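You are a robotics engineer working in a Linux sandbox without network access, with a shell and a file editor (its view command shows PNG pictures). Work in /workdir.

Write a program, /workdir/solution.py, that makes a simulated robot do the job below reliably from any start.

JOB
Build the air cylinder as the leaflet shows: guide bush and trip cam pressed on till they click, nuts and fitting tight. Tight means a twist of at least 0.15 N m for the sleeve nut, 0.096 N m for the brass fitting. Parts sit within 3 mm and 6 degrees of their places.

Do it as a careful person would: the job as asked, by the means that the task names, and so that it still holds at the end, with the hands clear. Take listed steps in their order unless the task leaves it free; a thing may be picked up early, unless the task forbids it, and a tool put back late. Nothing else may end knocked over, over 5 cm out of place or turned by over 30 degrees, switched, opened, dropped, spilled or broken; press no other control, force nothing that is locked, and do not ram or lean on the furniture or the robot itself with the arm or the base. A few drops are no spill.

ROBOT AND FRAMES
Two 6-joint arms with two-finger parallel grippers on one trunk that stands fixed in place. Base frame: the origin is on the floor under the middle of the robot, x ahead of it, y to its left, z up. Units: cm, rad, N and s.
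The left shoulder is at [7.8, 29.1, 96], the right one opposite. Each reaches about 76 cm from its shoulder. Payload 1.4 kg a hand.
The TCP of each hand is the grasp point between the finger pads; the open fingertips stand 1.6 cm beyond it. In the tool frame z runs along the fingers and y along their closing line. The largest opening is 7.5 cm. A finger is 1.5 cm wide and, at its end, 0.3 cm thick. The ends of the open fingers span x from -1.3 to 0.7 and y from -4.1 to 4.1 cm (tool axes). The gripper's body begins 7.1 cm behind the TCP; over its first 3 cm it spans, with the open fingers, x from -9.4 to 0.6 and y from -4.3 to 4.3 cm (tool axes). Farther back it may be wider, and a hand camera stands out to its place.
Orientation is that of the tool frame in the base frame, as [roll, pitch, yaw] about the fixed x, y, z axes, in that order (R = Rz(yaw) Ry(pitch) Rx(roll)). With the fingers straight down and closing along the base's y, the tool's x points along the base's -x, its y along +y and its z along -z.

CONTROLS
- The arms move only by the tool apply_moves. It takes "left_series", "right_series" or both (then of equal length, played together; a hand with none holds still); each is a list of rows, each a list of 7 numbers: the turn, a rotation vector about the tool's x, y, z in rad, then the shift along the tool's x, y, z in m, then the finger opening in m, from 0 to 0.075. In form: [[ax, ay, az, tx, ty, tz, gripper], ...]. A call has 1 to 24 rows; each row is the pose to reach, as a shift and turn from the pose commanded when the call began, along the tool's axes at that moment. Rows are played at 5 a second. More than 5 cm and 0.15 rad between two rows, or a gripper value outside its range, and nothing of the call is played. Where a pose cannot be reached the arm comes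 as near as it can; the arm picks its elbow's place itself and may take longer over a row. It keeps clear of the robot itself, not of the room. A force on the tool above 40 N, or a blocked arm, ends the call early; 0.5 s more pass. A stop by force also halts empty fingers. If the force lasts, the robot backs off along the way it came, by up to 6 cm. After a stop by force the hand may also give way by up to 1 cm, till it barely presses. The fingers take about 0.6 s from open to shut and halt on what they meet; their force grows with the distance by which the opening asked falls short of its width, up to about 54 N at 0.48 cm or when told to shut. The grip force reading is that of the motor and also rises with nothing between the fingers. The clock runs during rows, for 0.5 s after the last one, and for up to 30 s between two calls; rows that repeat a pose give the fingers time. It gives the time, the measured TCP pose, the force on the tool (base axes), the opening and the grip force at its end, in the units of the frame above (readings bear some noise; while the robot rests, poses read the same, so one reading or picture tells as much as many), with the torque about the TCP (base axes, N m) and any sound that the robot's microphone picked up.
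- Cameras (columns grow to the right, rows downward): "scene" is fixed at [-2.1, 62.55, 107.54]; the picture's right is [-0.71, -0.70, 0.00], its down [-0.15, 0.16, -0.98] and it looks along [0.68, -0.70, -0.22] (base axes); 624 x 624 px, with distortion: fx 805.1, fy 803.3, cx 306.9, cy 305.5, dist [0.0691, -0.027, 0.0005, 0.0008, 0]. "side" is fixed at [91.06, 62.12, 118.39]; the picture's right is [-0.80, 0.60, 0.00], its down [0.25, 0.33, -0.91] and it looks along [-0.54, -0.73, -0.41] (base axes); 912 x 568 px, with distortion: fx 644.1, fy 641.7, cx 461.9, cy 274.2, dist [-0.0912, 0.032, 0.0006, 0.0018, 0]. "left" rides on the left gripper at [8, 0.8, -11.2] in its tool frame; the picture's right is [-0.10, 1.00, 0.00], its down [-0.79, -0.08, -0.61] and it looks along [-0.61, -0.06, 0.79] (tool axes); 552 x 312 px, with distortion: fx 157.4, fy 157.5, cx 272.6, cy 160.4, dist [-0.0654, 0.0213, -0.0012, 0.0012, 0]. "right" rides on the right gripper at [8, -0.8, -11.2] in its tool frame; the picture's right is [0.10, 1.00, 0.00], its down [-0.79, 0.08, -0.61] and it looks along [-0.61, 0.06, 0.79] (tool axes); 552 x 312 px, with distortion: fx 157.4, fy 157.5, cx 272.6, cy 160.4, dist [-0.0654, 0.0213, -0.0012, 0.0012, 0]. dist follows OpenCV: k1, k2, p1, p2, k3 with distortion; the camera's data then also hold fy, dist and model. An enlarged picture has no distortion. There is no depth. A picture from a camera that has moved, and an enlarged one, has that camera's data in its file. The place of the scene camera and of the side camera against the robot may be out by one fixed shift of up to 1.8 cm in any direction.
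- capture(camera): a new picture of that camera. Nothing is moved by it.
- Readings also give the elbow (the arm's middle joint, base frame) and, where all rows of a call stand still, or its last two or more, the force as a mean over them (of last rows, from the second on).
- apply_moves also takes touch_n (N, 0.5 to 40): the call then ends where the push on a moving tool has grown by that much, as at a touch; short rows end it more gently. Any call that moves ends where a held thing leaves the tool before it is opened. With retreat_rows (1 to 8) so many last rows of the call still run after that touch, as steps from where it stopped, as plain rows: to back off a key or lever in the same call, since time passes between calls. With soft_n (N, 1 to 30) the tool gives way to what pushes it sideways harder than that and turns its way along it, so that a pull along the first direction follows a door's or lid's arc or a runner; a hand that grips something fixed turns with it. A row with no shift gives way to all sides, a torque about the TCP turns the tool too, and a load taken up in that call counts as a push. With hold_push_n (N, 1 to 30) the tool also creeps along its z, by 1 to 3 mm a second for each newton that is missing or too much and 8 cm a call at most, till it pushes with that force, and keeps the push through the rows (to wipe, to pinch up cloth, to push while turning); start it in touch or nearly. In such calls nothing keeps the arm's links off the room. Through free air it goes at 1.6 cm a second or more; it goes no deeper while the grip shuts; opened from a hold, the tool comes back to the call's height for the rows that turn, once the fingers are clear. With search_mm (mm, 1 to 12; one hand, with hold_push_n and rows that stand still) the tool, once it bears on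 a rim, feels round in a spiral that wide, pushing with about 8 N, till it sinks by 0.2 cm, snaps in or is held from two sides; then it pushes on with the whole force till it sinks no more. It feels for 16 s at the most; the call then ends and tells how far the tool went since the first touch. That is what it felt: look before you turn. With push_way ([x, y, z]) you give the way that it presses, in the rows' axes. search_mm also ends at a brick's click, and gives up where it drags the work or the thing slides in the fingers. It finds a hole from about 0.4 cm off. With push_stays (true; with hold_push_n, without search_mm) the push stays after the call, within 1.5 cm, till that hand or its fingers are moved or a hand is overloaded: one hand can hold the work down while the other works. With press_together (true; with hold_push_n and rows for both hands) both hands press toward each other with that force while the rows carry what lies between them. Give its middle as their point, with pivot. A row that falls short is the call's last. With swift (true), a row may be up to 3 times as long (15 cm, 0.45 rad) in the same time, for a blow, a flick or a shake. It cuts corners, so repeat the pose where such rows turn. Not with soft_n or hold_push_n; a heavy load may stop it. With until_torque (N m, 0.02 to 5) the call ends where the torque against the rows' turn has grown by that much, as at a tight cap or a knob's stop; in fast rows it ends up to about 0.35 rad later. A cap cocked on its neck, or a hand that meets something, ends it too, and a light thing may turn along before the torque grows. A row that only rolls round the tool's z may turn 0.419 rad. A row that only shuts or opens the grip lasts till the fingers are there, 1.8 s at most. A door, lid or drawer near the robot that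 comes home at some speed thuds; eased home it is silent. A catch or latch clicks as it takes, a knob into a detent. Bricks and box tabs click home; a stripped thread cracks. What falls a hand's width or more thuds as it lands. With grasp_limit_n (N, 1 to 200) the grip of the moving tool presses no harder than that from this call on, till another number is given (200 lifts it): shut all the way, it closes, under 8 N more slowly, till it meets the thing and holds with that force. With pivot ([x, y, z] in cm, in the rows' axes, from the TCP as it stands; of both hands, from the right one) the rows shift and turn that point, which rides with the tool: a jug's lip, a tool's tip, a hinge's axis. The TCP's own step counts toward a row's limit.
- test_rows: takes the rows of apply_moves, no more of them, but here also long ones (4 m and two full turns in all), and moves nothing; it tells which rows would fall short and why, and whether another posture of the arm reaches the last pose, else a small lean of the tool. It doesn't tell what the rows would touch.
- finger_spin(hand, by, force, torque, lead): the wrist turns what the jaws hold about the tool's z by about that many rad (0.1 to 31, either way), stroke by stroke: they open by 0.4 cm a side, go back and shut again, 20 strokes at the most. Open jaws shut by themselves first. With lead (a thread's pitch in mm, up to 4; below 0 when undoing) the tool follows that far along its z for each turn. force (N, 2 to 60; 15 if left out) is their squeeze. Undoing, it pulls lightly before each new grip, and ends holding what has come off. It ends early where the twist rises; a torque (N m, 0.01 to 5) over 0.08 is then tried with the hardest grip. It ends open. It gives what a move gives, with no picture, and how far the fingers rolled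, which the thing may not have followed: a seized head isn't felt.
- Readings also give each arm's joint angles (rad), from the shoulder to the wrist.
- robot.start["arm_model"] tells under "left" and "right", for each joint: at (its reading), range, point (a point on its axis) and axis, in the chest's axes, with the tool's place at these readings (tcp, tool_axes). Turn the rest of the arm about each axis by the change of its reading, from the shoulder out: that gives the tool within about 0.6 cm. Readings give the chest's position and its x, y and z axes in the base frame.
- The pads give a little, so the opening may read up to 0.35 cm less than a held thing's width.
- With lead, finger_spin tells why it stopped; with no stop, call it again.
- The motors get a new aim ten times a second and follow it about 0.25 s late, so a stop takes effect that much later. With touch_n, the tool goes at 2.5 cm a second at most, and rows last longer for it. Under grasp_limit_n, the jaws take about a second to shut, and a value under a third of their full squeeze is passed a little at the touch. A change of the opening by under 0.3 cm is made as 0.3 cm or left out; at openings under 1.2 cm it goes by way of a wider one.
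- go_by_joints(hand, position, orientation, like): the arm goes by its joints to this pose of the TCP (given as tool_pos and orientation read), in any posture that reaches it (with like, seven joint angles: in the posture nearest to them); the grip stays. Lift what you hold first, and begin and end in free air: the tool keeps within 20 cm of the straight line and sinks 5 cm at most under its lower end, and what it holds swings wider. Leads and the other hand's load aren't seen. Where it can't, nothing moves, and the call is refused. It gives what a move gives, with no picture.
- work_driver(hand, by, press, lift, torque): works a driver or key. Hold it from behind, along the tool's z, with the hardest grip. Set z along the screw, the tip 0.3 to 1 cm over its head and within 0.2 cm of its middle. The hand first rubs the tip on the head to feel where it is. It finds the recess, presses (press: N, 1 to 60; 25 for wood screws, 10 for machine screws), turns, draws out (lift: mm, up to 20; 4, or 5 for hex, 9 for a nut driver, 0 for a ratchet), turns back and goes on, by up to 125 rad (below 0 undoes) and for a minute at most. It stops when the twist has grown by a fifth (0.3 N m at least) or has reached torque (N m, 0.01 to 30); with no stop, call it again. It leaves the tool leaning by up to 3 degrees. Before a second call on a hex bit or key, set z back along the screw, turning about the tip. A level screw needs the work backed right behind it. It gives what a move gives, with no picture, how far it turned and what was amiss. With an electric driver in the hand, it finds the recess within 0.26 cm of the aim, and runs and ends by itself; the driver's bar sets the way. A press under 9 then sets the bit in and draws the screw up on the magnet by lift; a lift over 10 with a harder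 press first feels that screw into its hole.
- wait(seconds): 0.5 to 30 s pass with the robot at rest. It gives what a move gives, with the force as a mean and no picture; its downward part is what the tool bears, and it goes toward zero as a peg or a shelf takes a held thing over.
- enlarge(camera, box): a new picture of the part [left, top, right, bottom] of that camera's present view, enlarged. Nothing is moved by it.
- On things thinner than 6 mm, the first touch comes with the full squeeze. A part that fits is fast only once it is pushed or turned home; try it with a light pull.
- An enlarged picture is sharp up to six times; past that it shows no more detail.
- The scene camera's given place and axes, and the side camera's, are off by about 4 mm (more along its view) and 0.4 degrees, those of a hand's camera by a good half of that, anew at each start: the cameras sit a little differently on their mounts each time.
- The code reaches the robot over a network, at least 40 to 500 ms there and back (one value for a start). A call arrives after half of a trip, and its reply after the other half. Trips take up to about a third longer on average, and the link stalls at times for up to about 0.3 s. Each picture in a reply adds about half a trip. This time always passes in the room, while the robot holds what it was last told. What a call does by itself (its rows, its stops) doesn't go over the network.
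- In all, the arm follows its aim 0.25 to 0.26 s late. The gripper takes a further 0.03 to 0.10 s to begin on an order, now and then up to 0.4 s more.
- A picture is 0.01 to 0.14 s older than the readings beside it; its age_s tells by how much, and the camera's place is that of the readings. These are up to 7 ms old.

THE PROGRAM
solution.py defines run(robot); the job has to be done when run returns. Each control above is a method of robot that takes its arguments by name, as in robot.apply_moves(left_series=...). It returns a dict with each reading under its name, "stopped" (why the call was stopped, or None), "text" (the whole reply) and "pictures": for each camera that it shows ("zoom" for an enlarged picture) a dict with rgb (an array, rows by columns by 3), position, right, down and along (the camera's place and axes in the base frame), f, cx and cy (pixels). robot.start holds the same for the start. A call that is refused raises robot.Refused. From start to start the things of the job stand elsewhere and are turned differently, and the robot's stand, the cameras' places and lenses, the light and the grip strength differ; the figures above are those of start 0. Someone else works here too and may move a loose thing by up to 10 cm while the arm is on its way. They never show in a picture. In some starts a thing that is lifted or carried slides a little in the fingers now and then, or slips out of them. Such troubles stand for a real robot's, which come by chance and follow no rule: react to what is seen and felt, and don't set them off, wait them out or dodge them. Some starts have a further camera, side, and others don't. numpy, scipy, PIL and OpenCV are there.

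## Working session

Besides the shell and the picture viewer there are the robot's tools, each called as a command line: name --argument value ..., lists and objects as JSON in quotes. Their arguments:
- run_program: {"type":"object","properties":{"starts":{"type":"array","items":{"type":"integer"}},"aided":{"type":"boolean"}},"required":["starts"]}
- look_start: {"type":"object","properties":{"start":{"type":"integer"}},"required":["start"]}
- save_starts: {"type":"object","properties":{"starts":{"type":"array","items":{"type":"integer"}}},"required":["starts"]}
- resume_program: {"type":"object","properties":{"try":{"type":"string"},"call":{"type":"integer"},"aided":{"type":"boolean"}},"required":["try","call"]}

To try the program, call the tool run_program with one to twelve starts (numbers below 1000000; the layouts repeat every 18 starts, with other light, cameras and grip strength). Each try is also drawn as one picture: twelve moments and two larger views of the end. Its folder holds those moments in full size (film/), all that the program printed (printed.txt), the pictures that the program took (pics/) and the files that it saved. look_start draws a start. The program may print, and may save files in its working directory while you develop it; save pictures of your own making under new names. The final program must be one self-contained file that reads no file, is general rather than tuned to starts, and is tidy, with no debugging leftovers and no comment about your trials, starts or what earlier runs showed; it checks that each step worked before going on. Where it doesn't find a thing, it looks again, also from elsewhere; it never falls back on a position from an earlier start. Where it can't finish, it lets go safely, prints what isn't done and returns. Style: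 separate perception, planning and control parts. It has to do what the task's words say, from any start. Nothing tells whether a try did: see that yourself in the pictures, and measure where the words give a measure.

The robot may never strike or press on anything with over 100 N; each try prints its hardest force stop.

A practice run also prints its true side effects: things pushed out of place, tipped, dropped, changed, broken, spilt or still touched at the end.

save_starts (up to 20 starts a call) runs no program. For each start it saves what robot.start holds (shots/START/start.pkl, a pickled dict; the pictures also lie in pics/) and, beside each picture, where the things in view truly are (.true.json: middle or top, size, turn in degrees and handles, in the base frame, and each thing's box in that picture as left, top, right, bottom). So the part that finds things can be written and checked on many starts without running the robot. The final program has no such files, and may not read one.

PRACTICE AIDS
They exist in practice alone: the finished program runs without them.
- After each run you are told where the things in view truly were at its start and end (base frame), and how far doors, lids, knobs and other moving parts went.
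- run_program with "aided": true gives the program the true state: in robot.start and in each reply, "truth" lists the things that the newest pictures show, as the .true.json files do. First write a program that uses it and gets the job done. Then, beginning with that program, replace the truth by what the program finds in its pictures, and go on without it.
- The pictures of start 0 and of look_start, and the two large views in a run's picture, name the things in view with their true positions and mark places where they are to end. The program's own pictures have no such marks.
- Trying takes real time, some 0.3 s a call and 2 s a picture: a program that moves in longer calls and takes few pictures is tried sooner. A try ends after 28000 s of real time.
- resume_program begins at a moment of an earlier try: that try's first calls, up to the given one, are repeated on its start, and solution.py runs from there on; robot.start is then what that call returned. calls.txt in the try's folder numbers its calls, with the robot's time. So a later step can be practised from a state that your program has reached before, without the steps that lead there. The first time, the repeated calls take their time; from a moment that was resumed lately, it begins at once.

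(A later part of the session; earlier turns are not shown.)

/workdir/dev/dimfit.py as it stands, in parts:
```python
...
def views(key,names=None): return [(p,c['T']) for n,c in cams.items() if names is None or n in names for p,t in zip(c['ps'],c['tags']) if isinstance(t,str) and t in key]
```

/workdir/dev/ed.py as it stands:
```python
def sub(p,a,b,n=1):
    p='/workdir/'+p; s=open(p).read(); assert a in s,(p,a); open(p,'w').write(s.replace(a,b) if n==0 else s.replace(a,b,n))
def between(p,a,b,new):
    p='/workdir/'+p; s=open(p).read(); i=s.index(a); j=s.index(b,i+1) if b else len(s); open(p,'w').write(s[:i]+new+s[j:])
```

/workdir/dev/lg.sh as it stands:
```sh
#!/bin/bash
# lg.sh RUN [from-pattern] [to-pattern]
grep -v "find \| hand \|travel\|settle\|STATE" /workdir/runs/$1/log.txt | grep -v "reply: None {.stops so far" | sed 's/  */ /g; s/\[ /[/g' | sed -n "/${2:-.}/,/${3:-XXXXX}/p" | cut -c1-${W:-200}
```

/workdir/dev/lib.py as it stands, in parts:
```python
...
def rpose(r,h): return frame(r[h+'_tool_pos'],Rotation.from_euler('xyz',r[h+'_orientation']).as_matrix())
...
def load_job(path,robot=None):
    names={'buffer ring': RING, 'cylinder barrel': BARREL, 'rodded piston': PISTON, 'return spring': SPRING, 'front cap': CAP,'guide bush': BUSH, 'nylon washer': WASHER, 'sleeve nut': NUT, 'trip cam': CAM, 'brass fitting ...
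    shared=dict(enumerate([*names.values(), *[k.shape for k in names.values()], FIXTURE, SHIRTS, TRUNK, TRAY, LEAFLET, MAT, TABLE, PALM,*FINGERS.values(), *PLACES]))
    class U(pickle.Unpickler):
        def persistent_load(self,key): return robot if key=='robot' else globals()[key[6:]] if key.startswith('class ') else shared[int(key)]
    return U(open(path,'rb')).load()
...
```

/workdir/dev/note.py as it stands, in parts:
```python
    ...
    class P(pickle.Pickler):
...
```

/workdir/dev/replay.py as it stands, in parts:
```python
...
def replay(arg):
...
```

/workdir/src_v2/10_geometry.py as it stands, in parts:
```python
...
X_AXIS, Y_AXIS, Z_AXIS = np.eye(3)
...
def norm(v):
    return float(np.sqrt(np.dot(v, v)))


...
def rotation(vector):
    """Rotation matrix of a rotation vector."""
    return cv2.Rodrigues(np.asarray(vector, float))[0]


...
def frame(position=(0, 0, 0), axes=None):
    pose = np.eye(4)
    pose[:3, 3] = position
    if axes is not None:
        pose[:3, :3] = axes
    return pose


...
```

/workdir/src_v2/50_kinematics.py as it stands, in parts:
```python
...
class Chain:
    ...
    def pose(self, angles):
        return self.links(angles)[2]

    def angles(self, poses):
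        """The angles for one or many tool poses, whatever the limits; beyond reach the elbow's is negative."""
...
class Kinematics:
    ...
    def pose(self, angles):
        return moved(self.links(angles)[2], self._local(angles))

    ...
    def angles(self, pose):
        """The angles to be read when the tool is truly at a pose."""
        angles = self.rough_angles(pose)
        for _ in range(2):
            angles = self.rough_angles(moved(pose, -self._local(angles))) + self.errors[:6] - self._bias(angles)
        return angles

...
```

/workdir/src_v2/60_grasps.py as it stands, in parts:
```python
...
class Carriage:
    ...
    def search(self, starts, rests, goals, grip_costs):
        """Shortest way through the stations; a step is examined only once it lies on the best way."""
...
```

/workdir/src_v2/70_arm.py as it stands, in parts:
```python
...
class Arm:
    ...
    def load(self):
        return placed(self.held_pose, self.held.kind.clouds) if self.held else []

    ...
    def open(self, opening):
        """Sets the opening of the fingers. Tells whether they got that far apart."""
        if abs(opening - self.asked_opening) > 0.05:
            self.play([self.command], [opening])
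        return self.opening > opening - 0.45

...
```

```bash
cd /workdir && cat dev/lib.py | head -120; ls runs/023_start2 | head -40; ls runs | tail -12; du -sh runs cases; df -h /workdir | tail -1
```

```text
import sys, glob, pickle, json, time, os
from PIL import Image
for _f in sorted(glob.glob('/workdir/src/*.py')): exec(compile(open(_f).read(),_f,'exec'))
np.set_printoptions(precision=3,suppress=True,linewidth=200)
def dots(view,X,im=None,scale=1,col=(255,0,255),r=10):
    if im is None: im=cv2.resize(view.rgb,None,fx=scale,fy=scale,interpolation=cv2.INTER_CUBIC)
    for u in (view.project(X)+0.5)*scale-0.5:
        if abs(u).max()<5e3: cv2.circle(im,(int(round(u[0]*16)),int(round(u[1]*16))),r,col,-1,cv2.LINE_AA,4)
    return im
def show(view,bodies,scale=1,im=None,col=(255,0,255),px=5,occ=()):
    for b in bodies:
        X,_=visible_edges(view,*b,[o for o in list(bodies)+list(occ) if o is not b],np.clip(px/scale/view.scale_at(b[1][:3,3]),0.04,0.8)); im=dots(view,X,im,scale,col)
    return im
def sheet(ims,cols,path='/tmp/a.png',width=None):
    h=max(i.shape[0] for i in ims); w=max(i.shape[1] for i in ims); rows=-(-len(ims)//cols); W=np.zeros((rows*h,cols*w,3),np.uint8)
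    for k,i in enumerate(ims): W[k//cols*h:k//cols*h+i.shape[0],k%cols*w:k%cols*w+i.shape[1]]=i
    if width: W=cv2.resize(W,None,fx=width/W.shape[1],fy=width/W.shape[1],interpolation=cv2.INTER_AREA)
    Image.fromarray(W).save(path)
def label(im,t): cv2.putText(im,str(t),(5,18),0,0.6,(255,255,0),2); return im
def shot(s):
    st=pickle.load(open(f'/workdir/shots/{s}/start.pkl','rb')); T={}
    for c in st['pictures']:
        for t in json.load(open(f'/workdir/shots/{s}/pics/000_{c}.true.json'))['things']: T[(t['name'],tuple(t['centre']))]=t
    tr=list(T.values()); o=np.mean([t['centre'] for t in tr if 'washer' in t['name']],0)+[12.5,0,-1.1]
    return st,tr,o
KINDS={'buffer ring':RING,'cylinder barrel':BARREL,'rodded piston':PISTON,'return spring':SPRING,'front cap':CAP,'guide bush':BUSH,'nylon washer':WASHER,'sleeve nut':NUT,'trip cam':CAM,'brass fitting':FITTING}
def rpose(r,h): return frame(r[h+'_tool_pos'],Rotation.from_euler('xyz',r[h+'_orientation']).as_matrix())
def crop(V,X,rad,out=200,bodies=()):
    u=V.project(X); s=max(8,rad*V.scale_at(X)); k=out/(2*s)
    im=cv2.warpAffine(V.rgb,np.array([[k,0,out/2-k*u[0]],[0,k,out/2-k*u[1]]]),(out,out),flags=cv2.INTER_CUBIC)
    for b in bodies:
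        P,_=visible_edges(V,*b,[],rad/25)
        for q in (V.project(P)-u)*k+out/2:
            if abs(q).max()<2e3: cv2.circle(im,(int(q[0]*16),int(q[1]*16)),8,(255,0,255),-1,cv2.LINE_AA,4)
    return im
def note(*a): print(*a)
def trace_fit(*a): pass
def dict_view(d):
    bl=[]
    for hs,p in d['blockers']:
        s=Shape()
        for h in hs: s.add_hull(h)
        bl.append((s,p))
    return View(d['camera'],d,d['pose'],bl)
def survey(s):
    d=pickle.load(open(glob.glob(f'/workdir/runs/0[01]?_start{s}/survey.pkl')[-1] if s not in(19,31) else f'/workdir/runs/009_start{s}/survey.pkl','rb'))
    return d,[dict_view(v) for v in d['views']]
def trace_way(c,w): c.log=w
def trace_found(f,found):
    f.log=[(round(float(m),2),p[:3,3].round(1).tolist(),p[:3,2].round(1).tolist()) for p,m in found]; return f.log
def run_pictures(run):
    """call number -> (name, lazy picture)"""
    d=f'/workdir/runs/{run}'; fs=sorted((f for f in glob.glob(d+'/pics/*.json') if not os.path.basename(f).startswith('000')),key=lambda f:int(os.path.basename(f).split('_')[0]))
    ns=[int(l.split()[0]) for l in open(d+'/calls.txt') if l.split()[-1] in('capture','enlarge')]
    assert abs(len(fs)-len(ns))<2,(len(fs),len(ns)); return dict(zip(ns,fs))
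def load_picture(f):
    p=json.load(open(f)); p['rgb']=np.array(Image.open(f[:-5]+'.png').convert('RGB')); return p
def load_job(path,robot=None):
    names={'buffer ring': RING, 'cylinder barrel': BARREL, 'rodded piston': PISTON, 'return spring': SPRING, 'front cap': CAP,'guide bush': BUSH, 'nylon washer': WASHER, 'sleeve nut': NUT, 'trip cam': CAM, 'brass fitting': FITTING}
    shared=dict(enumerate([*names.values(), *[k.shape for k in names.values()], FIXTURE, SHIRTS, TRUNK, TRAY, LEAFLET, MAT, TABLE, PALM,*FINGERS.values(), *PLACES]))
    class U(pickle.Unpickler):
        def persistent_load(self,key): return robot if key=='robot' else globals()[key[6:]] if key.startswith('class ') else shared[int(key)]
    return U(open(path,'rb')).load()
def load_cases(pattern):
    names=list(KINDS.values()); shared=dict(enumerate([*names, *[k.shape for k in names], FIXTURE, SHIRTS, TRUNK, TRAY, LEAFLET, MAT, TABLE, PALM,*FINGERS.values(), *PLACES]))
    class U(pickle.Unpickler):
        def persistent_load(self,key): return globals()[key[6:]] if key.startswith('class ') else shared[int(key)]
    C=[c for f in sorted(glob.glob(f'/workdir/cases/{pattern}.pkl')) for c in U(open(f,'rb')).load()]
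    return sorted(C,key=lambda c:(c['run'],c['n']))
def case_views(c):
    vs=[copy.copy(v) for v in c['views']]
    for v in vs: v.rgb=np.array(Image.open(v.file[:-5]+'.png').convert('RGB')); v.tone=16*np.sqrt(v.rgb.astype(np.float32)+4)
    return vs
def truth_of(c,pose=None):
    pose=c['pose'] if pose is None else pose
    return min(c['truth'],key=lambda t:norm(t[0]-pose[:3,3])) if c['truth'] else (np.full(3,np.nan),0,0)
calls.txt
film
film.png
fits
log.txt
pics
printed.txt
replies.pkl
solution.py
state_0_0.pkl
state_1_54.pkl
state_2_110.pkl
state_3_169.pkl
state_4_204.pkl
state_5_277.pkl
state_6_393.pkl
state_7_444.pkl
state_8_476.pkl
survey_1003.pkl
survey_1052.pkl
survey_565.pkl
survey_653.pkl
survey_705.pkl
survey_757.pkl
survey_839.pkl
survey_890.pkl
survey_941.pkl
trace.txt
020_start5
020_start6
021_start6
022_start6
023_start0
023_start1
023_start11
023_start12
023_start13
023_start2
023_start4
023_start7
7.9G	runs
28M	cases
/dev/vda        252G   10G   72G  13% /
```

```bash
cd /workdir && export OMP_NUM_THREADS=1 OPENBLAS_NUM_THREADS=1 && cat > dev/joints.py <<'E'
exec(open('/workdir/dev/lib.py').read())
def stream(run):
    out=[]
    with open(f'/workdir/runs/{run}/replies.pkl','rb') as f:
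        while True:
            try: out.append(pickle.load(f))
            except EOFError: break
    return out
def moves(run):
    job=load_job(glob.glob(f'/workdir/runs/{run}/state_0_0.pkl')[0])[0]
    chain={a.side:a.chain for a in job.rig.arms}; M=[]; last={}
    for n,control,args,reply,cmds in stream(run):
        if control!='apply_moves': continue
        side='left' if 'left_series' in args else 'right'; rows=np.array(args[side+'_series']); c0=cmds[side]; ch=chain[side]
        C=np.array([ch.angles(c0)]+[ch.angles(c0@frame(r[3:6]*100,rotation(r[:3]))) for r in rows])
        q=ch.angles(rpose(reply,side)); 
        M.append(dict(n=n,side=side,C=C,q=q,q0=last.get(side),stop=reply['stopped'],opts={k:v for k,v in args.items() if 'series' not in k},F=reply[side+'_wrist_force'],w=reply[side+'_grip_width'],t=reply['time_s'],ch=ch,J=reply[side+'_joint angles'] if side+'_joint angles' in reply else None))
        last[side]=q
    return M
if __name__=='__main__':
    M=moves(sys.argv[1]); a,b=int(sys.argv[2]),int(sys.argv[3])
    for m in M:
        if a<=m['n']<=b and m['q0'] is not None:
            C=m['C']; ch=m['ch']
            print(m['n'],m['side'][0],len(C)-1,'dC',(1e3*(C[-1]-C[0])).round().astype(int),'last',(1e3*(C[-1]-C[-2])).round().astype(int),'dq',(1e3*(m['q']-m['q0'])).round().astype(int),'lag',(1e3*(C[-1]-m['q'])).round(1),'tcp',(ch.pose(C[-1])-ch.pose(m['q']))[:3,3].round(2),m['stop'] and m['stop'][:12] or '',*m['opts'])
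E
python3 dev/joints.py 023_start2 393 500 | cut -c1-210
```

```text
394 l 18 dC [  711 -1120    85   335   311   386] last [ 19 -30   2   9   8  10] dq [  728 -1147   126   324   323   378] lag [-16.2  27.9 -46.1  31.7  -9.    5.1] tcp [ 0.15 -0.19  0.21] 
395 r 22 dC [1094 1139  -33 -654  509  603] last [ 51  53  -2 -31  24  28] dq [1097 1128  -14 -663  511  602] lag [-1.5  3.  -4.7 -1.7  1.   4.9] tcp [0.15 0.04 0.05] 
396 r 7 dC [ 325  339  -10 -195  151  179] last [ 23  24  -1 -14  11  13] dq [ 326  342  -23 -183  151  188] lag [ -1.9  -0.5   8.6 -13.    1.2  -4. ] tcp [ 0.13 -0.06 -0.12] 
401 r 6 dC [ -6  46  11 -55  -7   5] last [-1  8  1 -9 -1  1] dq [ -6  38  33 -75  -7   0] lag [ -2.    7.3 -13.2   6.9   1.2   1. ] tcp [ 0.16  0.05 -0.04]  touch_n
402 r 4 dC [-2  2 -8  5 -1 -2] last [ 0  5  1 -6  0  0] dq [ -3   2 -12   7   0   0] lag [-1.3  7.3 -9.1  4.   0.2 -1.5] tcp [ 0.09  0.01 -0.15] 
403 r 4 dC [ 0  1  3 -3  0  0] last [ 0  5  1 -6  0  0] dq [ 1  1  3 -1  0  1] lag [-2.4  7.  -9.4  1.1  0.5 -2.1] tcp [ 0.18  0.04 -0.09] 
404 r 1 dC [0 0 0 0 0 0] last [0 0 0 0 0 0] dq [ 1  6 -9  3  2  1] lag [-3.   0.5 -0.9 -2.  -1.9 -3.6] tcp [ 0.16 -0.03  0.01]  grasp_limit_n
405 r 3 dC [  1 -43 -20  64   1   1] last [  0 -14  -8  22   0   0] dq [  1 -39 -23  66  -4  -2] lag [-3.1 -3.2  1.9 -3.6  2.3 -0.5] tcp [ 0.22 -0.05  0.18] 
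406 r 17 dC [ -693  -235  -219   378 -1220 -1289] last [ -7  16   0  11  -8 -33] dq [ -694  -248  -197   362 -1214 -1282] lag [ -2.4  10.  -20.3  12.3  -3.3  -7.3] tcp [ 0.17 -0.04  0.05] 
411 r 6 dC [  -5  -10  133 -120   -2   -4] last [  0   0  11 -10   0   0] dq [  -6   -5  125 -115   -2   -4] lag [ -1.1   4.1 -12.7   7.2  -3.   -7.1] tcp [0.12 0.02 0.17] 
412 r 4 dC [ -1   6 -16  11   0  -1] last [  0   0  11 -10   0   0] dq [ -1   8 -28  22  -2  -7] lag [-0.6  1.8 -0.6 -4.3 -1.  -0.3] tcp [ 0.09  0.03 -0.02] 
413 r 8 dC [   3    8  129 -138    2    2] last [  0   2  14 -16   0   0] dq [   3    7  130 -141   -4    0] lag [-0.7  2.5 -1.8 -1.1  4.4  1.6] tcp [ 0.11 -0.05 -0.09]  touch_n
418 r 1 dC [0 0 0 0 0 0] last [0 0 0 0 0 0] dq [-1  0  1 -1  0  0] lag [ 0.1  2.5 -2.6 -0.2  4.3  1.4] tcp [ 0.08 -0.01 -0.07] 
419 r 8 dC [  -2    9 -273  265   -5   -3] last [  0   8 -46  39  -1   0] dq [   1    6 -270  260   -1    0] lag [-2.4  5.  -6.1  4.9 -0.1 -1.3] tcp [ 0.1  -0.11 -0.12] 
424 r 20 dC [ -715 -1261   304   444   573   506] last [-17 -30   7  11  14  12] dq [ -730 -1260   306   444   555   496] lag [12.1  3.7 -7.8  4.5 18.5  8.9] tcp [-0.    0.03  0.08] 
425 l 1 dC [0 0 0 0 0 0] last [0 0 0 0 0 0] dq [ 4 -1 -3  4 14  5] lag [ -3.6   1.    2.6  -3.7 -13.8  -5.2] tcp [ 0.08  0.14 -0.03] 
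426 l 18 dC [-615 1269 -427  -62  224  349] last [-17  34 -11  -2   6   9] dq [-627 1253 -391  -78  205  344] lag [  8.7  16.9 -32.6  13.    5.7   0.6] tcp [0.41 0.23 0.09] 
431 l 1 dC [  9  34 -67  30   7   1] last [  9  34 -67  30   7   1] dq [ 10  44 -96  46  12   2] lag [ -0.8  -9.9  29.3 -16.2  -4.6  -0.8] tcp [-0.09  0.07 -0.3 ] 
432 l 12 dC [  -1  -51  316 -264   -1   -1] last [  0   0  19 -19   0   0] dq [  -2  -57  332 -271   -1   -1] lag [ 0.5 -4.1 12.7 -9.5 -4.9 -0.6] tcp [-0.    0.11 -0.14]  touch_n
433 l 4 dC [ 2 -2  3  0  1  1] last [  0   0  10 -10   0   0] dq [ 2  2 -4  4  0  1] lag [  0.1  -8.   19.1 -13.8  -3.9  -0.5] tcp [-0.05  0.09 -0.12] 
434 l 1 dC [0 0 0 0 0 0] last [0 0 0 0 0 0] dq [-1 -3  5 -7  1 -1] lag [ 1.5 -5.2 13.8 -6.4 -5.3  0.8] tcp [-0.06  0.21 -0.15] 
435 l 2 dC [  0   0  14 -14   0   0] last [ 0  0  7 -7  0  0] dq [  1   0  15 -15   0   1] lag [ 0.4 -5.3 12.9 -5.6 -5.9 -0.3] tcp [-0.08  0.16 -0.12] 
436 l 10 dC [  0  30  26  96 -21   1] last [0 0 0 0 0 0] dq [-2  3 15 -4 -6  1] lag [  2.1  21.6  24.   94.6 -20.6  -0.4] tcp [-2.56  1.57 -2.36] 
437 l 7 dC [  0 -30 -26 -96  21  -1] last [  0  -3  -4 -14   3   0] dq [  1   2 -21   5   8   0] lag [  1.2 -10.3  18.2  -6.9  -8.3  -1.5] tcp [-0.11  0.26 -0.03] 
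438 l 1 dC [  0   0 -14  14   0   0] last [  0   0 -14  14   0   0] dq [ 1  1 -8  8  0  1] lag [  0.3 -10.9  12.1  -0.4  -8.7  -2.3] tcp [-0.14  0.22  0.15] 
439 l 1 dC [0 0 0 0 0 0] last [0 0 0 0 0 0] dq [ 0 -3  5 -2 -1 -2] lag [ 0.2 -7.8  7.3  1.7 -7.8 -0.5] tcp [-0.1   0.19  0.13] 
440 l 7 dC [   2   60 -327  267   10    3] last [  0  18 -64  46   1   0] dq [   1   59 -328  272    3    2] lag [ 1.4 -6.6  8.2 -3.5 -1.3  0.9] tcp [-0.01  0.12  0.1 ] 
445 l 1 dC [0 0 0 0 0 0] last [0 0 0 0 0 0] dq [ 0  0 -1  1  2  0] lag [ 1.2 -6.4  9.6 -4.9 -3.7  0.8] tcp [0.01 0.14 0.05] 
446 l 16 dC [ 118 -197 1171 -703  601  834] last [ 11  16  19 -14  -6  12] dq [ 121 -199 1175 -703  604  837] lag [-1.1 -4.4  5.8 -4.5 -6.8 -2.2] tcp [-0.04  0.06 -0.01] 
451 l 6 dC [ -7  61  15 -74 -31  -1] last [ -1  11   2 -12  -5   0] dq [-10  57  16 -79 -33  -2] lag [ 1.8 -0.4  4.7  0.8 -5.4 -1. ] tcp [-0.12  0.19 -0.13]  touch_n
452 l 4 dC [ 3 -3  6  1  1  4] last [ 0  7  1 -8  0  0] dq [ 3 -3  7  1  1  2] lag [ 2.1 -0.4  3.1  0.6 -5.   1.3] tcp [-0.04  0.18 -0.1 ] 
453 l 1 dC [0 0 0 0 0 0] last [0 0 0 0 0 0] dq [ 0  1  0 -1  0  0] lag [ 2.1 -1.8  2.9  2.  -5.   1.3] tcp [-0.04  0.18 -0.05]  grasp_limit_n
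454 l 3 dC [  2 -64  -9  73   6   4] last [  1 -21  -4  25   2   1] dq [  0 -62 -13  75   0   1] lag [ 3.3 -3.1  6.1  0.2  1.   4.5] tcp [-0.1   0.16 -0.01] 
455 l 17 dC [   53   244 -1031   581   -62  -284] last [ 16  45 -52  30  31  -8] dq [   56   249 -1051   600   -60  -271] lag [  1.2  -8.2  26.3 -18.3  -1.5  -8.4] tcp [-0.09  0.09 -0.29] 
460 l 6 dC [   9   30   99 -151   73  -55] last [  0   0   9 -10   0   0] dq [   7   31  105 -159   74  -60] lag [ 1.6 -0.8 -6.6  7.5 -1.   5.1] tcp [0.06 0.1  0.19] 
461 l 4 dC [  2   2 -11  10   1   2] last [  0   0   9 -10   0   0] dq [  3   6 -18  17   1   2] lag [ 0.9 -4.7  0.7  0.7 -0.9  5.6] tcp [0.05 0.06 0.21] 
462 l 3 dC [  0   4  40 -44   0   0] last [  0   2  13 -15   0   0] dq [  0   5  37 -46  -1  -2] lag [ 0.6 -5.6  3.5  1.8 -0.5  7.4] tcp [-0.03  0.06  0.17]  touch_n
467 l 1 dC [0 0 0 0 0 0] last [0 0 0 0 0 0] dq [-1 -2  6 -7 -1  0] lag [ 1.1 -3.3 -2.8  8.7  0.4  7.9] tcp [-0.04  0.08  0.21] 
468 l 5 dC [   1    7 -171  165    1   -5] last [  0   5 -42  36   0  -1] dq [   0   19 -174  170    2    0] lag [  1.6 -15.3  -0.3   3.7  -1.3   3.5] tcp [0.04 0.11 0.78] 
477 l 1 dC [0 0 0 0 0 0] last [0 0 0 0 0 0] dq [ 1 -8  1  1  2  1] lag [ 0.9 -7.5 -1.   2.5 -2.8  2.1] tcp [0.04 0.09 0.38] 
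478 l 20 dC [-240 -248  941 -515 -201  170] last [-6 19 15 -5 -9  0] dq [-239 -255  944 -521 -195  165] lag [ 0.2 -0.6 -3.4  8.6 -9.1  7.9] tcp [0.06 0.15 0.02] 
483 l 6 dC [-16  60   2 -47 -38   0] last [-3 10  0 -8 -6  0] dq [-18  62  -1 -44 -42   0] lag [ 2.1 -2.2 -0.1  4.8 -4.4  7.8] tcp [0.07 0.16 0.05]  touch_n
484 l 4 dC [ 3 -4 -2  7  1  4] last [ 0  6  1 -7  0  0] dq [ 2 -4 -2  9 -1  0] lag [ 3.9 -1.6  0.7  3.1 -2.4 11.6] tcp [0.11 0.2  0.02] 
485 l 4 dC [ 1  1 -1  0  0  1] last [ 0  6  1 -7  0  0] dq [ 2 -1  4 -3  0  0] lag [ 3.5  0.8 -3.7  6.1 -1.9 13.4] tcp [0.15 0.16 0.02] 
486 l 1 dC [0 0 0 0 0 0] last [0 0 0 0 0 0] dq [ 0  7 -8  5  0  6] lag [ 3.6 -6.6  4.7  1.3 -2.2  7.4] tcp [0.07 0.2  0.15]  grasp_limit_n
487 l 3 dC [  2 -51 -25  81   4  -1] last [  1 -16 -10  27   1   0] dq [  4 -52 -16  72   6   0] lag [ 1.2 -5.4 -4.8 10.  -3.8  6.1] tcp [0.12 0.08 0.28] 
488 l 14 dC [  55  134 -783  309 -347 -717] last [ 21  42 -48  16  20 -24] dq [  58  125 -782  306 -350 -710] lag [-1.4  3.1 -5.2 13.1 -0.7 -0.5] tcp [-0.21  0.02 -0.11] 
493 l 6 dC [   6  -43  180 -136    4    5] last [ 0  1  8 -9  0  0] dq [   4  -38  179 -131    1   -2] lag [ 1.4 -1.6 -3.6  7.9  2.3  7. ] tcp [-0.04  0.09  0.14] 
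494 l 4 dC [ 1 -3  1  2  1  1] last [ 0  1  8 -9  0  0] dq [ 1 -4  9  0  1  2] lag [  1.3  -0.2 -11.8  10.1   1.7   6. ] tcp [0.09 0.04 0.33] 
495 l 4 dC [  0   3 -11   8   0   0] last [ 0  1  8 -9  0  0] dq [  1   4 -16  10   1   0] lag [ 0.6 -0.4 -7.3  8.6  0.3  5.9] tcp [0.02 0.05 0.19] 
496 l 3 dC [  0   6  38 -44   0   0] last [  0   2  12 -14   0   0] dq [ -1  -1  39 -42  -1  -1] lag [ 1.   6.5 -8.7  6.8  1.5  7.1] tcp [ 0.05  0.04 -0.11]  touch_n
497 l 18 dC [ 0  0 -2  2  0  0] last [-1 -7 12 -6 -1 -1] dq [  1   8 -14  11   6   0] lag [ 0.  -2.2  3.2 -1.7 -4.6  6.7] tcp [0.03 0.1  0.01] 
498 l 1 dC [ 0  0  2 -2  0  0] last [ 0  0  2 -2  0  0] dq [-1  0  3 -5  0 -1] lag [ 0.6 -1.5  1.5  1.4 -4.9  7.7] tcp [0.02 0.15 0.  ]  touch_n
```

```bash
cd /workdir && export OMP_NUM_THREADS=1 OPENBLAS_NUM_THREADS=1 && cat > /tmp/j2.py <<'E'
__name__='x'
exec(open('/workdir/dev/joints.py').read())
G=collections.defaultdict(list)
for run in ['023_start0','023_start1','023_start11','023_start12','023_start13','023_start2','023_start4','023_start7']:
    M=moves(run); prev={}
    for m in M:
        ch=m['ch']; P=[ch.pose(c) for c in m['C'][[0,-2,-1]]]; R=ch.pose(m['q'])
        lag=(R-P[2])[:3,3]; p=prev.get(m['side']); 
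        az=m['q'][0]; A=rotation(-Z_AXIS*az)
        if p is not None and not m['stop'] and norm((p[1]-P[0])[:3,3])<0.01 and 'until_torque' not in m['opts'] and 'swift' not in m['opts']:
            d=(P[2]-P[0])[:3,3]; n=len(m['C'])-1
            if n==1 and norm(d)<0.01: k='zero '+('grip' if 'grasp_limit_n' in m['opts'] else 'open')
            elif n==4 and norm(d)<0.4: k='settle'
            elif 'touch_n' in m['opts'] and d[2]<-0.3: k='touch down %s'%('short' if d[2]>-1.6 else 'long')
            elif norm(d[:2])<0.5 and d[2]<-0.3: k='down'
            elif norm(d[:2])<0.5 and d[2]>1: k='up'
            elif norm(d)>8: k='travel'
            else: k='other'
            if norm(lag-p[0])<0.8: G[k,p[2]].append(A@(lag-p[0]))
        else: k='x'
        prev[m['side']]=(lag,P[2],k)
for k,v in sorted(G.items()):
    if len(v)>8: v=np.array(v); print(k,len(v),'mean',v.mean(0).round(3),'sd',v.std(0).round(3),'p90 lat %.2f'%np.percentile(np.hypot(v[:,0],v[:,1]),90))
E
python3 /tmp/j2.py; sed -n 1,3p runs/023_start2/trace.txt | cut -c1-400; python3 - <<'E'
import pickle
f=open('/workdir/runs/023_start2/replies.pkl','rb')
r=pickle.load(f); print({k:v for k,v in r[3].items() if k!='truth'})
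E
```

```text
('down', 'down') 23 mean [ 0.017 -0.003 -0.029] sd [0.057 0.056 0.063] p90 lat 0.12
('down', 'other') 18 mean [-0.003 -0.014  0.072] sd [0.103 0.075 0.098] p90 lat 0.21
('down', 'touch down long') 10 mean [ 0.04  -0.006  0.058] sd [0.056 0.033 0.06 ] p90 lat 0.10
('down', 'travel') 46 mean [-0.049 -0.007 -0.025] sd [0.08  0.064 0.127] p90 lat 0.18
('down', 'up') 10 mean [-0.068  0.049 -0.023] sd [0.068 0.07  0.126] p90 lat 0.15
('down', 'x') 12 mean [ 0.002 -0.017  0.013] sd [0.039 0.056 0.069] p90 lat 0.10
('other', 'other') 56 mean [0.03  0.008 0.018] sd [0.137 0.063 0.139] p90 lat 0.15
('other', 'touch down long') 15 mean [ 0.029  0.008 -0.012] sd [0.059 0.071 0.038] p90 lat 0.13
('other', 'touch down short') 11 mean [ 0.014 -0.026 -0.325] sd [0.062 0.082 0.125] p90 lat 0.16
('other', 'travel') 147 mean [ 0.004 -0.009  0.006] sd [0.077 0.072 0.102] p90 lat 0.17
('other', 'up') 45 mean [-0.022 -0.004  0.111] sd [0.095 0.09  0.127] p90 lat 0.21
('other', 'x') 36 mean [-0.007  0.033  0.009] sd [0.08  0.068 0.098] p90 lat 0.19
('other', 'zero open') 17 mean [-0.005 -0.012  0.063] sd [0.09  0.125 0.231] p90 lat 0.24
('settle', 'down') 60 mean [ 0.007 -0.01   0.01 ] sd [0.061 0.053 0.099] p90 lat 0.13
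('settle', 'other') 10 mean [-0.009  0.048 -0.032] sd [0.07  0.05  0.086] p90 lat 0.14
('settle', 'settle') 175 mean [ 0.     0.006 -0.008] sd [0.066 0.06  0.091] p90 lat 0.14
('settle', 'touch down long') 77 mean [0.013 0.    0.01 ] sd [0.056 0.053 0.069] p90 lat 0.12
('settle', 'x') 43 mean [ 0.005 -0.003  0.016] sd [0.065 0.052 0.116] p90 lat 0.11
('touch down long', 'other') 68 mean [ 0.001 -0.021  0.059] sd [0.087 0.088 0.122] p90 lat 0.19
('touch down long', 'settle') 35 mean [0.037 0.001 0.16 ] sd [0.084 0.073 0.138] p90 lat 0.16
('touch down long', 'travel') 51 mean [-0.008 -0.008  0.004] sd [0.075 0.068 0.1  ] p90 lat 0.16
('touch down long', 'x') 36 mean [-0.034  0.024  0.083] sd [0.099 0.08  0.137] p90 lat 0.22
('touch down short', 'settle') 44 mean [ 0.028 -0.018  0.158] sd [0.096 0.072 0.185] p90 lat 0.19
('travel', 'other') 84 mean [ 0.021 -0.03  -0.   ] sd [0.102 0.101 0.103] p90 lat 0.22
('travel', 'travel') 369 mean [-0.003  0.006 -0.004] sd [0.113 0.109 0.113] p90 lat 0.25
('travel', 'up') 172 mean [0.023 0.01  0.106] sd [0.235 0.157 0.174] p90 lat 0.51
('travel', 'x') 45 mean [-0.005  0.019  0.076] sd [0.182 0.16  0.148] p90 lat 0.35
('travel', 'zero open') 98 mean [0.009 0.018 0.098] sd [0.154 0.148 0.143] p90 lat 0.34
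('up', 'up') 9 mean [ 0.026 -0.018  0.062] sd [0.057 0.019 0.113] p90 lat 0.11
('up', 'zero grip') 112 mean [-0.068  0.001 -0.224] sd [0.119 0.075 0.16 ] p90 lat 0.24
('up', 'zero open') 161 mean [ 0.01   0.003 -0.096] sd [0.093 0.072 0.146] p90 lat 0.16
('zero grip', 'settle') 62 mean [ 0.006 -0.006 -0.048] sd [0.046 0.047 0.064] p90 lat 0.11
('zero grip', 'touch down long') 48 mean [ 0.011  0.011 -0.037] sd [0.048 0.051 0.052] p90 lat 0.10
('zero open', 'down') 15 mean [ 0.008  0.018 -0.017] sd [0.037 0.042 0.039] p90 lat 0.10
('zero open', 'other') 76 mean [ 0.002  0.003 -0.001] sd [0.078 0.046 0.092] p90 lat 0.14
('zero open', 'settle') 20 mean [ 0.024 -0.01  -0.001] sd [0.04  0.038 0.059] p90 lat 0.10
('zero open', 'touch down long') 29 mean [ 0.09  -0.003  0.019] sd [0.101 0.041 0.109] p90 lat 0.24
('zero open', 'touch down short') 34 mean [ 0.011  0.001 -0.049] sd [0.061 0.047 0.066] p90 lat 0.10
('zero open', 'travel') 49 mean [-0.04   0.004 -0.03 ] sd [0.048 0.045 0.064] p90 lat 0.12
('zero open', 'up') 37 mean [-0.011 -0.005  0.029] sd [0.046 0.031 0.111] p90 lat 0.08
('zero open', 'x') 24 mean [0.012 0.015 0.04 ] sd [0.05  0.05  0.154] p90 lat 0.10
('zero open', 'zero open') 38 mean [0.03  0.003 0.002] sd [0.068 0.033 0.033] p90 lat 0.12
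1 3.9 apply_moves right 13 [  0.115  -1.234   0.176  -0.449   6.079 -33.599   7.49 ] {} pos [29.73, -34.79, 130.86] F [0.2, -0.4, 1.7] T [0.01, 0.03, 0.01] w 7.49 0.0 None {}
2 6.0 apply_moves left 6 [  0.02   -0.203   0.26  -10.599  -6.741   2.192   7.49 ] {} pos [42.8, 19.76, 95.36] F [-3.4, 0.9, -0.5] T [0.02, 0.01, 0.03] w 7.49 0.1 None {}
4 7.5 apply_moves left 1 [0. 0. 0. 0. 0. 0. 5.] {} pos [42.82, 19.78, 95.34] F [-0.7, 0.4, 0.0] T [0.04, 0.02, 0.0] w 5.02 0.1 None {}
{'stopped': None, 'time_s': 3.9, 'left_tool_pos': [32.31, 26.47, 97.57], 'left_orientation': [-3.136, -0.005, 3.14], 'left_wrist_force': [-0.5, -0.2, -0.1], 'left_torque': [0.0, 0.02, 0.01], 'left_grip_width': 7.49, 'left_gripper_force': 0.0, 'left_joint angles': [0.112, 0.143, 0.0, 1.689, 1.312, 1.564, 0.11], 'left_elbow': [11.69, 29.39, 122.09], 'right_tool_pos': [29.73, -34.79, 130.86], 'right_orientation': [-3.136, 1.238, 2.951], 'right_wrist_force': [0.2, -0.4, 1.7], 'right_torque': [0.01, 0.03, 0.01], 'right_grip_width': 7.49, 'right_gripper_force': 0.0, 'right_joint angles': [-0.204, -0.403, 0.0, 1.107, 1.201, 1.562, -0.005], 'right_elbow': [-2.22, -28.31, 120.29], "right joints allow a turn about the tool's z of": [2.094, -2.094], 'chest position': [0.0, -0.0, 96.0], 'chest axes': [[1.0, 0.0, 0.0], [0.0, 1.0, 0.0], [0.0, 0.0, 1.0]]}
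```

```bash
cd /workdir && export OMP_NUM_THREADS=1 OPENBLAS_NUM_THREADS=1 && cat > /tmp/h1.py <<'E'
import re,glob,numpy as np
for run in sorted(glob.glob('/workdir/runs/023_*')):
    L=[l for l in open(run+'/log.txt') if ' hand ' in l and 'doubt' in l]
    S=np.array([float(re.search(r'share (\S+)',l).group(1)) for l in L])
    D=np.array([[float(x) for x in re.search(r'\[(.*)\]',l).group(1).split()] for l in L])
    d=np.linalg.norm(D[8:,:3],axis=1)
    print(run[-7:],len(L),'share pct',np.percentile(S,[2,10,25,50,90]).round(2),'shift pct',np.percentile(d,[50,90,97]).round(2),'low:',[(l.split()[2],s) for l,s in zip(L,S) if s<0.5])
E
python3 /tmp/h1.py; cat dev/replay.py
```

```text
_start0 109 share pct [0.26 0.53 0.61 0.65 0.72] shift pct [0.07 0.14 0.19] low: [('#150', np.float64(0.0)), ('#158', np.float64(0.47)), ('#163', np.float64(0.44)), ('#178', np.float64(0.0)), ('#184', np.float64(0.46)), ('#235', np.float64(0.46)), ('#265', np.float64(0.24)), ('#298', np.float64(0.36)), ('#557', np.float64(0.46))]
_start1 119 share pct [0.53 0.59 0.63 0.68 0.76] shift pct [0.07 0.14 0.18] low: [('#1027', np.float64(0.43))]
start11 122 share pct [0.52 0.58 0.62 0.66 0.73] shift pct [0.08 0.14 0.17] low: [('#725', np.float64(0.49)), ('#825', np.float64(0.48))]
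start12 128 share pct [0.53 0.6  0.65 0.68 0.75] shift pct [0.08 0.14 0.18] low: [('#336', np.float64(0.45)), ('#516', np.float64(0.42))]
start13 117 share pct [0.57 0.61 0.63 0.66 0.73] shift pct [0.07 0.14 0.16] low: [('#170', np.float64(0.46)), ('#197', np.float64(0.36))]
_start2 153 share pct [0.27 0.55 0.63 0.66 0.74] shift pct [0.09 0.16 0.22] low: [('#202', np.float64(0.18)), ('#282', np.float64(0.35)), ('#311', np.float64(0.47)), ('#340', np.float64(0.47)), ('#442', np.float64(0.41)), ('#457', np.float64(0.27)), ('#464', np.float64(0.43)), ('#470', np.float64(0.36)), ('#474', np.float64(0.37)), ('#490', np.float64(0.21)), ('#946', np.float64(0.0)), ('#970', np.float64(0.43))]
_start4 145 share pct [0.42 0.47 0.52 0.58 0.7 ] shift pct [0.09 0.15 0.19] low: [('#118', np.float64(0.38)), ('#345', np.float64(0.49)), ('#350', np.float64(0.49)), ('#481', np.float64(0.49)), ('#487', np.float64(0.44)), ('#504', np.float64(0.44)), ('#510', np.float64(0.45)), ('#515', np.float64(0.45)), ('#520', np.float64(0.48)), ('#862', np.float64(0.42)), ('#901', np.float64(0.44)), ('#998', np.float64(0.45)), ('#1054', np.float64(0.47)), ('#1073', np.float64(0.48)), ('#1142', np.float64(0.48)), ('#1156', np.float64(0.49)), ('#1164', np.float64(0.0)), ('#1195', np.float64(0.47)), ('#1210', np.float64(0.49)), ('#1249', np.float64(0.45)), ('#1254', np.float64(0.42)), ('#1265', np.float64(0.44)), ('#1271', np.float64(0.44)), ('#1351', np.float64(0.49))]
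_start7 144 share pct [0.51 0.58 0.62 0.68 0.77] shift pct [0.08 0.14 0.21] low: [('#291', np.float64(0.41)), ('#309', np.float64(0.0)), ('#641', np.float64(0.47))]
"""Replays steps of a run with its own code and stores every refit as a case: replay.py RUN:step,step ..."""
import sys, os, glob, pickle, json, copy, tempfile, traceback, time
import numpy as np
from PIL import Image
class Stop(BaseException): pass
def replay(arg):
    run,step=arg; d=f'/workdir/runs/{run}'; out=f'/workdir/cases/{run}_{step}.pkl'
    if os.path.exists(out): return
    os.chdir(tempfile.mkdtemp()); import types; M=types.ModuleType('sol'); G=M.__dict__; exec(compile(open(d+'/solution.py').read(),'sol','exec'),G)
    R={}; f=open(d+'/replies.pkl','rb')
    while True:
        try: r=pickle.load(f); R[r[0]]=r
        except EOFError: break
    fs=sorted((f for f in glob.glob(d+'/pics/*.json') if not os.path.basename(f).startswith('000') and 'true' not in f),key=lambda f:int(os.path.basename(f).split('_')[0]))
    P=dict(zip([n for n in R if R[n][1] in('capture','enlarge')],fs))
    def pic(f):
        p=json.load(open(f)); p['rgb']=np.array(Image.open(f[:-5]+'.png').convert('RGB')); p['file']=f; return p
    class Robot:
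        class Refused(Exception): pass
        def __getattr__(s,name):
            def call(**a):
                n=G['_N'][0]+1
                if n not in R or R[n][1]!=name: raise Stop(f'diverged at {n} {name}')
                r=dict(R[n][3])
                if n in P: r['pictures']={a['camera'] if name=='capture' else 'zoom':pic(P[n])}
                return r
            return call
    robot=Robot(); robot.start={'pictures':{c:pic(f'{d}/pics/000_{c}.json') for c in('left','right','scene','side')}} if os.path.exists(d+'/pics/000_left.json') else {}
    class U(pickle.Unpickler):
        def persistent_load(s,key): return robot if key=='robot' else G[key[6:]] if key.startswith('class ') else G['_SHARED'][int(key)]
    job,truth,n=U(open(glob.glob(f'{d}/state_{step}_*.pkl')[0],'rb')).load(); G['_TRUTH'].update(truth); G['_N'][:]=n
    init=G['View'].__init__
    def vinit(s,camera,picture,*a,**k): init(s,camera,picture,*a,**k); s.file=picture.get('file')
    G['View'].__init__=vinit; G['trace_fit']=G['trace_survey']=lambda *a:None
    cases=[]; plain=G['refit']; on=G['Eyes'].on; last={}
    def eyes_on(s,arm,points): last['arm']=arm; return on(s,arm,points)
    G['Eyes'].on=eyes_on
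    def refit(kind,pose,views,occluders,shift,turn,axes=None):
        fit,merit=plain(kind,pose,views,occluders,shift,turn,axes); fr=sys._getframe(1); who=fr.f_code.co_name; arm=last.get('arm')
        if who!='in_doubt':
            vs=[copy.copy(v) for v in views]
            for v in vs: v.rgb=v.tone=None
            T=G['_TRUTH']; tr=[(np.array(t['centre'])-T['origin'],t.get('tilt'),t.get('yaw')) for t in T.get('now',[]) if G['_NAMES'].get(t['name']) is kind]
            cases.append(dict(run=run,n=G['_N'][0],who='held' if axes is not None else 'guide' if who=='see_held' else 'lying',kind=kind,pose=pose,views=vs,occluders=list(occluders),shift=shift,turn=turn,axes=axes,
              fit=fit.pose,merit=merit,expected=fit.expected,truth=tr,tool=arm.pose,opening=arm.opening,side=arm.side,mount=arm.mount))
        return fit,merit
    G['refit']=refit
    def no_survey(*a): raise Stop('survey')
    if not os.environ.get('SURVEYS'): G['Surveyor'].survey=no_survey
    t0=time.time()
    try: job.carry_out(job.steps()[step][1]); end='done'
    except Stop as e: end=str(e)
    except Exception: end=traceback.format_exc()[-300:]
    class Pk(pickle.Pickler):
        def persistent_id(s,obj):
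            if isinstance(obj,type) and G.get(obj.__name__) is obj: return 'class '+obj.__name__
            return next((str(i) for i,o in G['_SHARED'].items() if o is obj),None) if isinstance(obj,(G['Shape'],G['Kind'])) else None
    with open(out,'wb') as f: Pk(f).dump(cases)
    print(run,step,len(cases),'%.0fs'%(time.time()-t0),end,flush=True)
if __name__=='__main__':
    jobs=[]
    for a in sys.argv[1:]:
        pat,steps=a.split(':')
        for d in sorted(glob.glob('/workdir/runs/'+pat)):
            jobs+=[(os.path.basename(d),int(s)) for s in steps.split(',') if glob.glob(f'{d}/state_{s}_*.pkl')]
    import multiprocessing as mp
    with mp.Pool(2,maxtasksperchild=1) as p: p.map(replay,jobs,1)
```

```bash
cd /workdir && export OMP_NUM_THREADS=1 OPENBLAS_NUM_THREADS=1 && python3 - <<'E'
exec(open('/workdir/dev/ed.py').read())
p='/workdir/dev/replay.py'
sub(p,"    G['refit']=refit\n","""    G['refit']=refit
    find_pose=G['Eyes'].find_pose
    def eyes_find(s,views,information,doubt,**bodies):
        vs=[copy.copy(v) for v in views]; guess=views[0].pose
        fit=find_pose(s,views,information,doubt,**bodies); arm=sys._getframe(1).f_locals.get('arm')
        for v in vs: v.rgb=v.tone=None
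        if arm: cases.append(dict(run=run,n=G['_N'][0],who='hand',views=vs,pose=guess,information=information,doubt=doubt,bodies=bodies,fit=fit.pose,cov=fit.covariance,share=fit.share,found=fit.found,
              expected=fit.expected,angles=arm.angles,mount=arm.mount,side=arm.side,held=arm.held.kind if arm.held else None,opening=arm.opening,truth=[]))
        return fit
    G['Eyes'].find_pose=eyes_find
""")
E
mkdir -p cases_old && mv cases/*.pkl cases_old/ && time python3 dev/replay.py '023*:1,2,3,4,5,6,7,8,9,10,11,12,13,14,15,16,17,18,23,24' 2>&1 | awk '{print $NF}' | sort | uniq -c
```

```text
Still running in the background as job /tmp/bash_jobs.1000/68cc18fde449 (pid 8539).Traceback (most recent call last):
  File "<stdin>", line 3, in <module>
  File "<string>", line 2, in sub
FileNotFoundError: [Errno 2] No such file or directory: '/workdir//workdir/dev/replay.py'
```

```bash
cd /workdir && kill -- -$(cat /tmp/bash_jobs.1000/68cc18fde449/pid); sleep 1; rm -f cases/*.pkl; export OMP_NUM_THREADS=1 OPENBLAS_NUM_THREADS=1 && cat dev/ed.py && python3 - <<'E'
exec(open('/workdir/dev/ed.py').read())
p='dev/replay.py'
sub(p,"    G['refit']=refit\n","""    G['refit']=refit
    find_pose=G['Eyes'].find_pose
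    def eyes_find(s,views,information,doubt,**bodies):
        vs=[copy.copy(v) for v in views]; guess=views[0].pose
        fit=find_pose(s,views,information,doubt,**bodies); arm=sys._getframe(1).f_locals.get('arm')
        for v in vs: v.rgb=v.tone=None
        if arm: cases.append(dict(run=run,n=G['_N'][0],who='hand',views=vs,pose=guess,information=information,doubt=doubt,bodies=bodies,fit=fit.pose,cov=fit.covariance,share=fit.share,found=fit.found,
              expected=fit.expected,angles=arm.angles,mount=arm.mount,side=arm.side,held=arm.held.kind if arm.held else None,opening=arm.opening,truth=[]))
        return fit
    G['Eyes'].find_pose=eyes_find
""")
E
grep -c eyes_find dev/replay.py; (timeout 1500 python3 dev/replay.py '023*:1,2,3,4,5,6,7,8,9,10,11,12,13,14,15,16,17,18,23,24' > /tmp/replay.log 2>&1 &) ; sleep 5
```

```text
def sub(p,a,b,n=1):
    p='/workdir/'+p; s=open(p).read(); assert a in s,(p,a); open(p,'w').write(s.replace(a,b) if n==0 else s.replace(a,b,n))
def between(p,a,b,new):
    p='/workdir/'+p; s=open(p).read(); i=s.index(a); j=s.index(b,i+1) if b else len(s); open(p,'w').write(s[:i]+new+s[j:])
2
```

```bash
cd /workdir && sleep 420; wc -l /tmp/replay.log; awk '{print $NF}' /tmp/replay.log | sort | uniq -c; W=190 dev/lg.sh 023_start2 "STEP 7 " "STEP 9 " | head -50
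```

```text
57 /tmp/replay.log
      3 be.
     47 done
      1 down.
      1 fingers.
      1 place.
      4 survey
1314 679 #444 STEP 7 put in a washer
1314 679 #444 misfit washer 58.82 
1317 679 #444 PLAN washer 3.3 [l t50 l50 r2 c1.2 at [-12.5 2.6 1.1]] [l t50 l50 r4 c1.9 at [2.2 2.2 14. ]]
1326 688 #450 lying washer merit 0.95 [0.001 0.007 -0.004 0.029 -0.007 0. ] | at [-12.5 2.61 1.1 ] tilt 1.7 | true [-12.5 2.6 1.1] tilt 0
1331 695 #453 grip width 1.52 of 1.60 force 14.1
1345 701 #459 held washer merit 0.65 n 388 [0.562 -0.224 -0.742 -0.056 0.143 0.089] | at [1.83 2.98 18.29] tilt 10.5 | true [1.9 2. 18.1] tilt 1
1358 708 #466 held washer merit 0.63 n 338 [0.053 0.214 -0.186 0.004 0. -0.007] | at [2.33 2.31 14.04] tilt 5.4 | true [2.5 1.2 14.1] tilt 6
1358 708 #466 insert 0 miss [0.134 0.126 0.039] stirred False caught True F [-0.1, -0.5, 0.5]
1376 713 #472 lying washer merit 0.54 [-0.09 -0.616 -0.083 0.157 0.328 0.001] | at [2.11 1.58 13.32] tilt 20.9 | true [2.5 1.1 13.4] tilt 0
1387 713 #476 lying washer merit 0.58 [-0.124 -0.561 -0.081 0.142 0.352 -0.005] | at [2.08 1.64 13.32] tilt 21.8 | true [2.5 1.1 13.4] tilt 0
1387 713 #476 misfit washer 2.30 
1404 713 #476 misfit washer 2.30 IN
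1404 713 #476 STEP 8 put in a washer
1405 713 #476 misfit washer 58.82 
1406 713 #476 PLAN washer 3.0 [l t40 l40 r2 c1.2 at [-12.5 -2.6 1.1]] [l t40 l40 r4 c1.6 at [2.2 -2.2 14. ]]
1430 745 #482 lying washer merit 0.99 [-0.002 0.015 -0.005 0.038 -0.005 0. ] | at [-12.5 -2.58 1.09] tilt 2.2 | true [-12.5 -2.6 1.1] tilt 0
1437 754 #486 grip width 1.52 of 1.60 force 15.3
1450 759 #492 held washer merit 0.67 n 204 [-0.566 -0.037 0.639 -0.004 -0.079 0.003] | at [2.99 -2.85 17.99] tilt 5.0 | true [2.2 -2. 17.8] tilt 2
1485 773 #502 held washer merit 0.31 n 15 [0.102 0.15 0.108 -0.003 0.018 0.002] | at [2.35 -2.22 14.21] tilt 3.5 | true [1.6 -1.7 14.7] tilt 23
1485 773 #502 held washer merit 1.41 n 57 [0.308 0.197 -0.094 0.284 -0.418 -0.132] | at [2.18 -1.99 14.23] tilt 33.3 | true [1.6 -1.7 14.7] tilt 23
1485 773 #502 insert 0 miss [0.001 0.108 0.26 ] stirred True caught True F [-1.2, -0.1, 3.6]
1495 778 #508 lying washer merit 0.46 [0.153 0.27 -0.492 0.015 0.064 -0.004] | at [2.35 -1.93 12.91] tilt 3.8 | true [1.5 -1.9 14. ] tilt 66
1502 778 #512 lying washer merit 1.23 [-1.144 0.265 0.514 0.1 -0.178 -0.005] | at [1.06 -1.94 13.91] tilt 11.7 | true [1.5 -1.9 14. ] tilt 66
1502 778 #512 misfit washer 4.70 
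1535 778 #512 misfit washer 4.70 
1535 778 #512 SETBACK no way is found to bring the washer to its place
1603 853 #565 check washer merit 1.40 n 269 [-12.504 7.798 1.079]
1603 853 #565 check washer merit 1.40 n 284 [-12.502 -7.798 1.085]
1603 853 #565 check sleeve nut merit 1.07 n 497 [12.98 6.903 1.083]
1603 853 #565 check sleeve nut merit 1.05 n 589 [-5.499 -19.321 1.057]
1603 853 #565 check sleeve nut merit 1.07 n 571 [-16.19 1.161 1.061]
1603 853 #565 check sleeve nut merit 1.01 n 762 [-7.935 -5.881 1.076]
1603 853 #565 check trip cam merit 1.40 n 460 [-9.796 -11.197 1.217]
1604 853 #565 check brass fitting merit 1.01 n 443 [9.599 -8.636 0.891]
1626 853 #565 misfit washer 62.92 
1628 853 #565 PLAN washer 3.0 [l t40 l40 r2 c1.2 at [-12.5 -7.8 1.1]] [l t40 l40 r4 c1.6 at [2.2 -2.2 14. ]]
1651 885 #572 lying washer merit 0.98 [0. 0.017 -0.005 0.035 -0.004 0. ] | at [-12.5 -7.78 1.09] tilt 2.0 | true [-12.5 -7.8 1.1] tilt 0
1657 894 #576 grip width 1.52 of 1.60 force 15.4
1670 899 #582 held washer merit 0.90 n 218 [0.016 -0.038 0.053 0.007 0.059 -0.007] | at [2.16 -2.14 18.11] tilt 3.8 | true [2.2 -2.1 18.2] tilt 2
1701 913 #592 held washer merit 0.00 n 0 [0. -0. 0. -0. 0. -0.] | at [2.27 -2.25 14.07] tilt 3.8 | true [2.3 -2.2 14.1] tilt 5
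1701 913 #592 held washer merit 0.49 n 20 [-0.345 0.114 -0.043 0.118 0.127 -0.086] | at [2.52 -2.34 14.33] tilt 14.1 | true [2.3 -2.2 14.1] tilt 5
1701 913 #592 insert 0 miss [0.058 -0.045 0.073] stirred True caught True F [0.2, -0.4, 2.6]
1704 916 #593 reply: None {'heard': 'thud'}
1712 918 #598 lying washer merit 0.34 [-0.153 0.003 -0.011 0.001 -0.003 0. ] | at [2.05 -2.2 13.39] tilt 0.2 | true [2.2 -2.2 13.4] tilt 0
1718 918 #602 lying washer merit 0.95 [-1.455 0.657 0.74 0.217 0.09 -0.005] | at [0.74 -1.54 14.14] tilt 13.5 | true [2.2 -2.2 13.4] tilt 0
1718 918 #602 misfit washer 6.39 
1743 918 #602 misfit washer 6.39 
1743 918 #602 SETBACK no way is found to bring the washer to its place
1816 989 #653 check washer merit 1.39 n 269 [-12.503 7.804 1.082]
1816 989 #653 check washer merit 1.02 n 147 [16.904 14.688 -0.636]
```

```bash
cd /workdir && python3 - <<'E'
import cv2,numpy as np
ims=[cv2.imread(f'runs/023_start2/fits/{n:04d}.jpg') for n in (459,492,582,592,598,602)]
ims=[np.pad(i,((0,0),(0,780-min(780,i.shape[1])),(0,0)))[:,:780] for i in ims if i is not None]
W=np.vstack([np.hstack(ims[i:i+2]) for i in range(0,len(ims)-1,2)]); cv2.imwrite('/tmp/a.png',W); print(W.shape,len(ims))
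E
```

```text
(780, 1560, 3) 6
```

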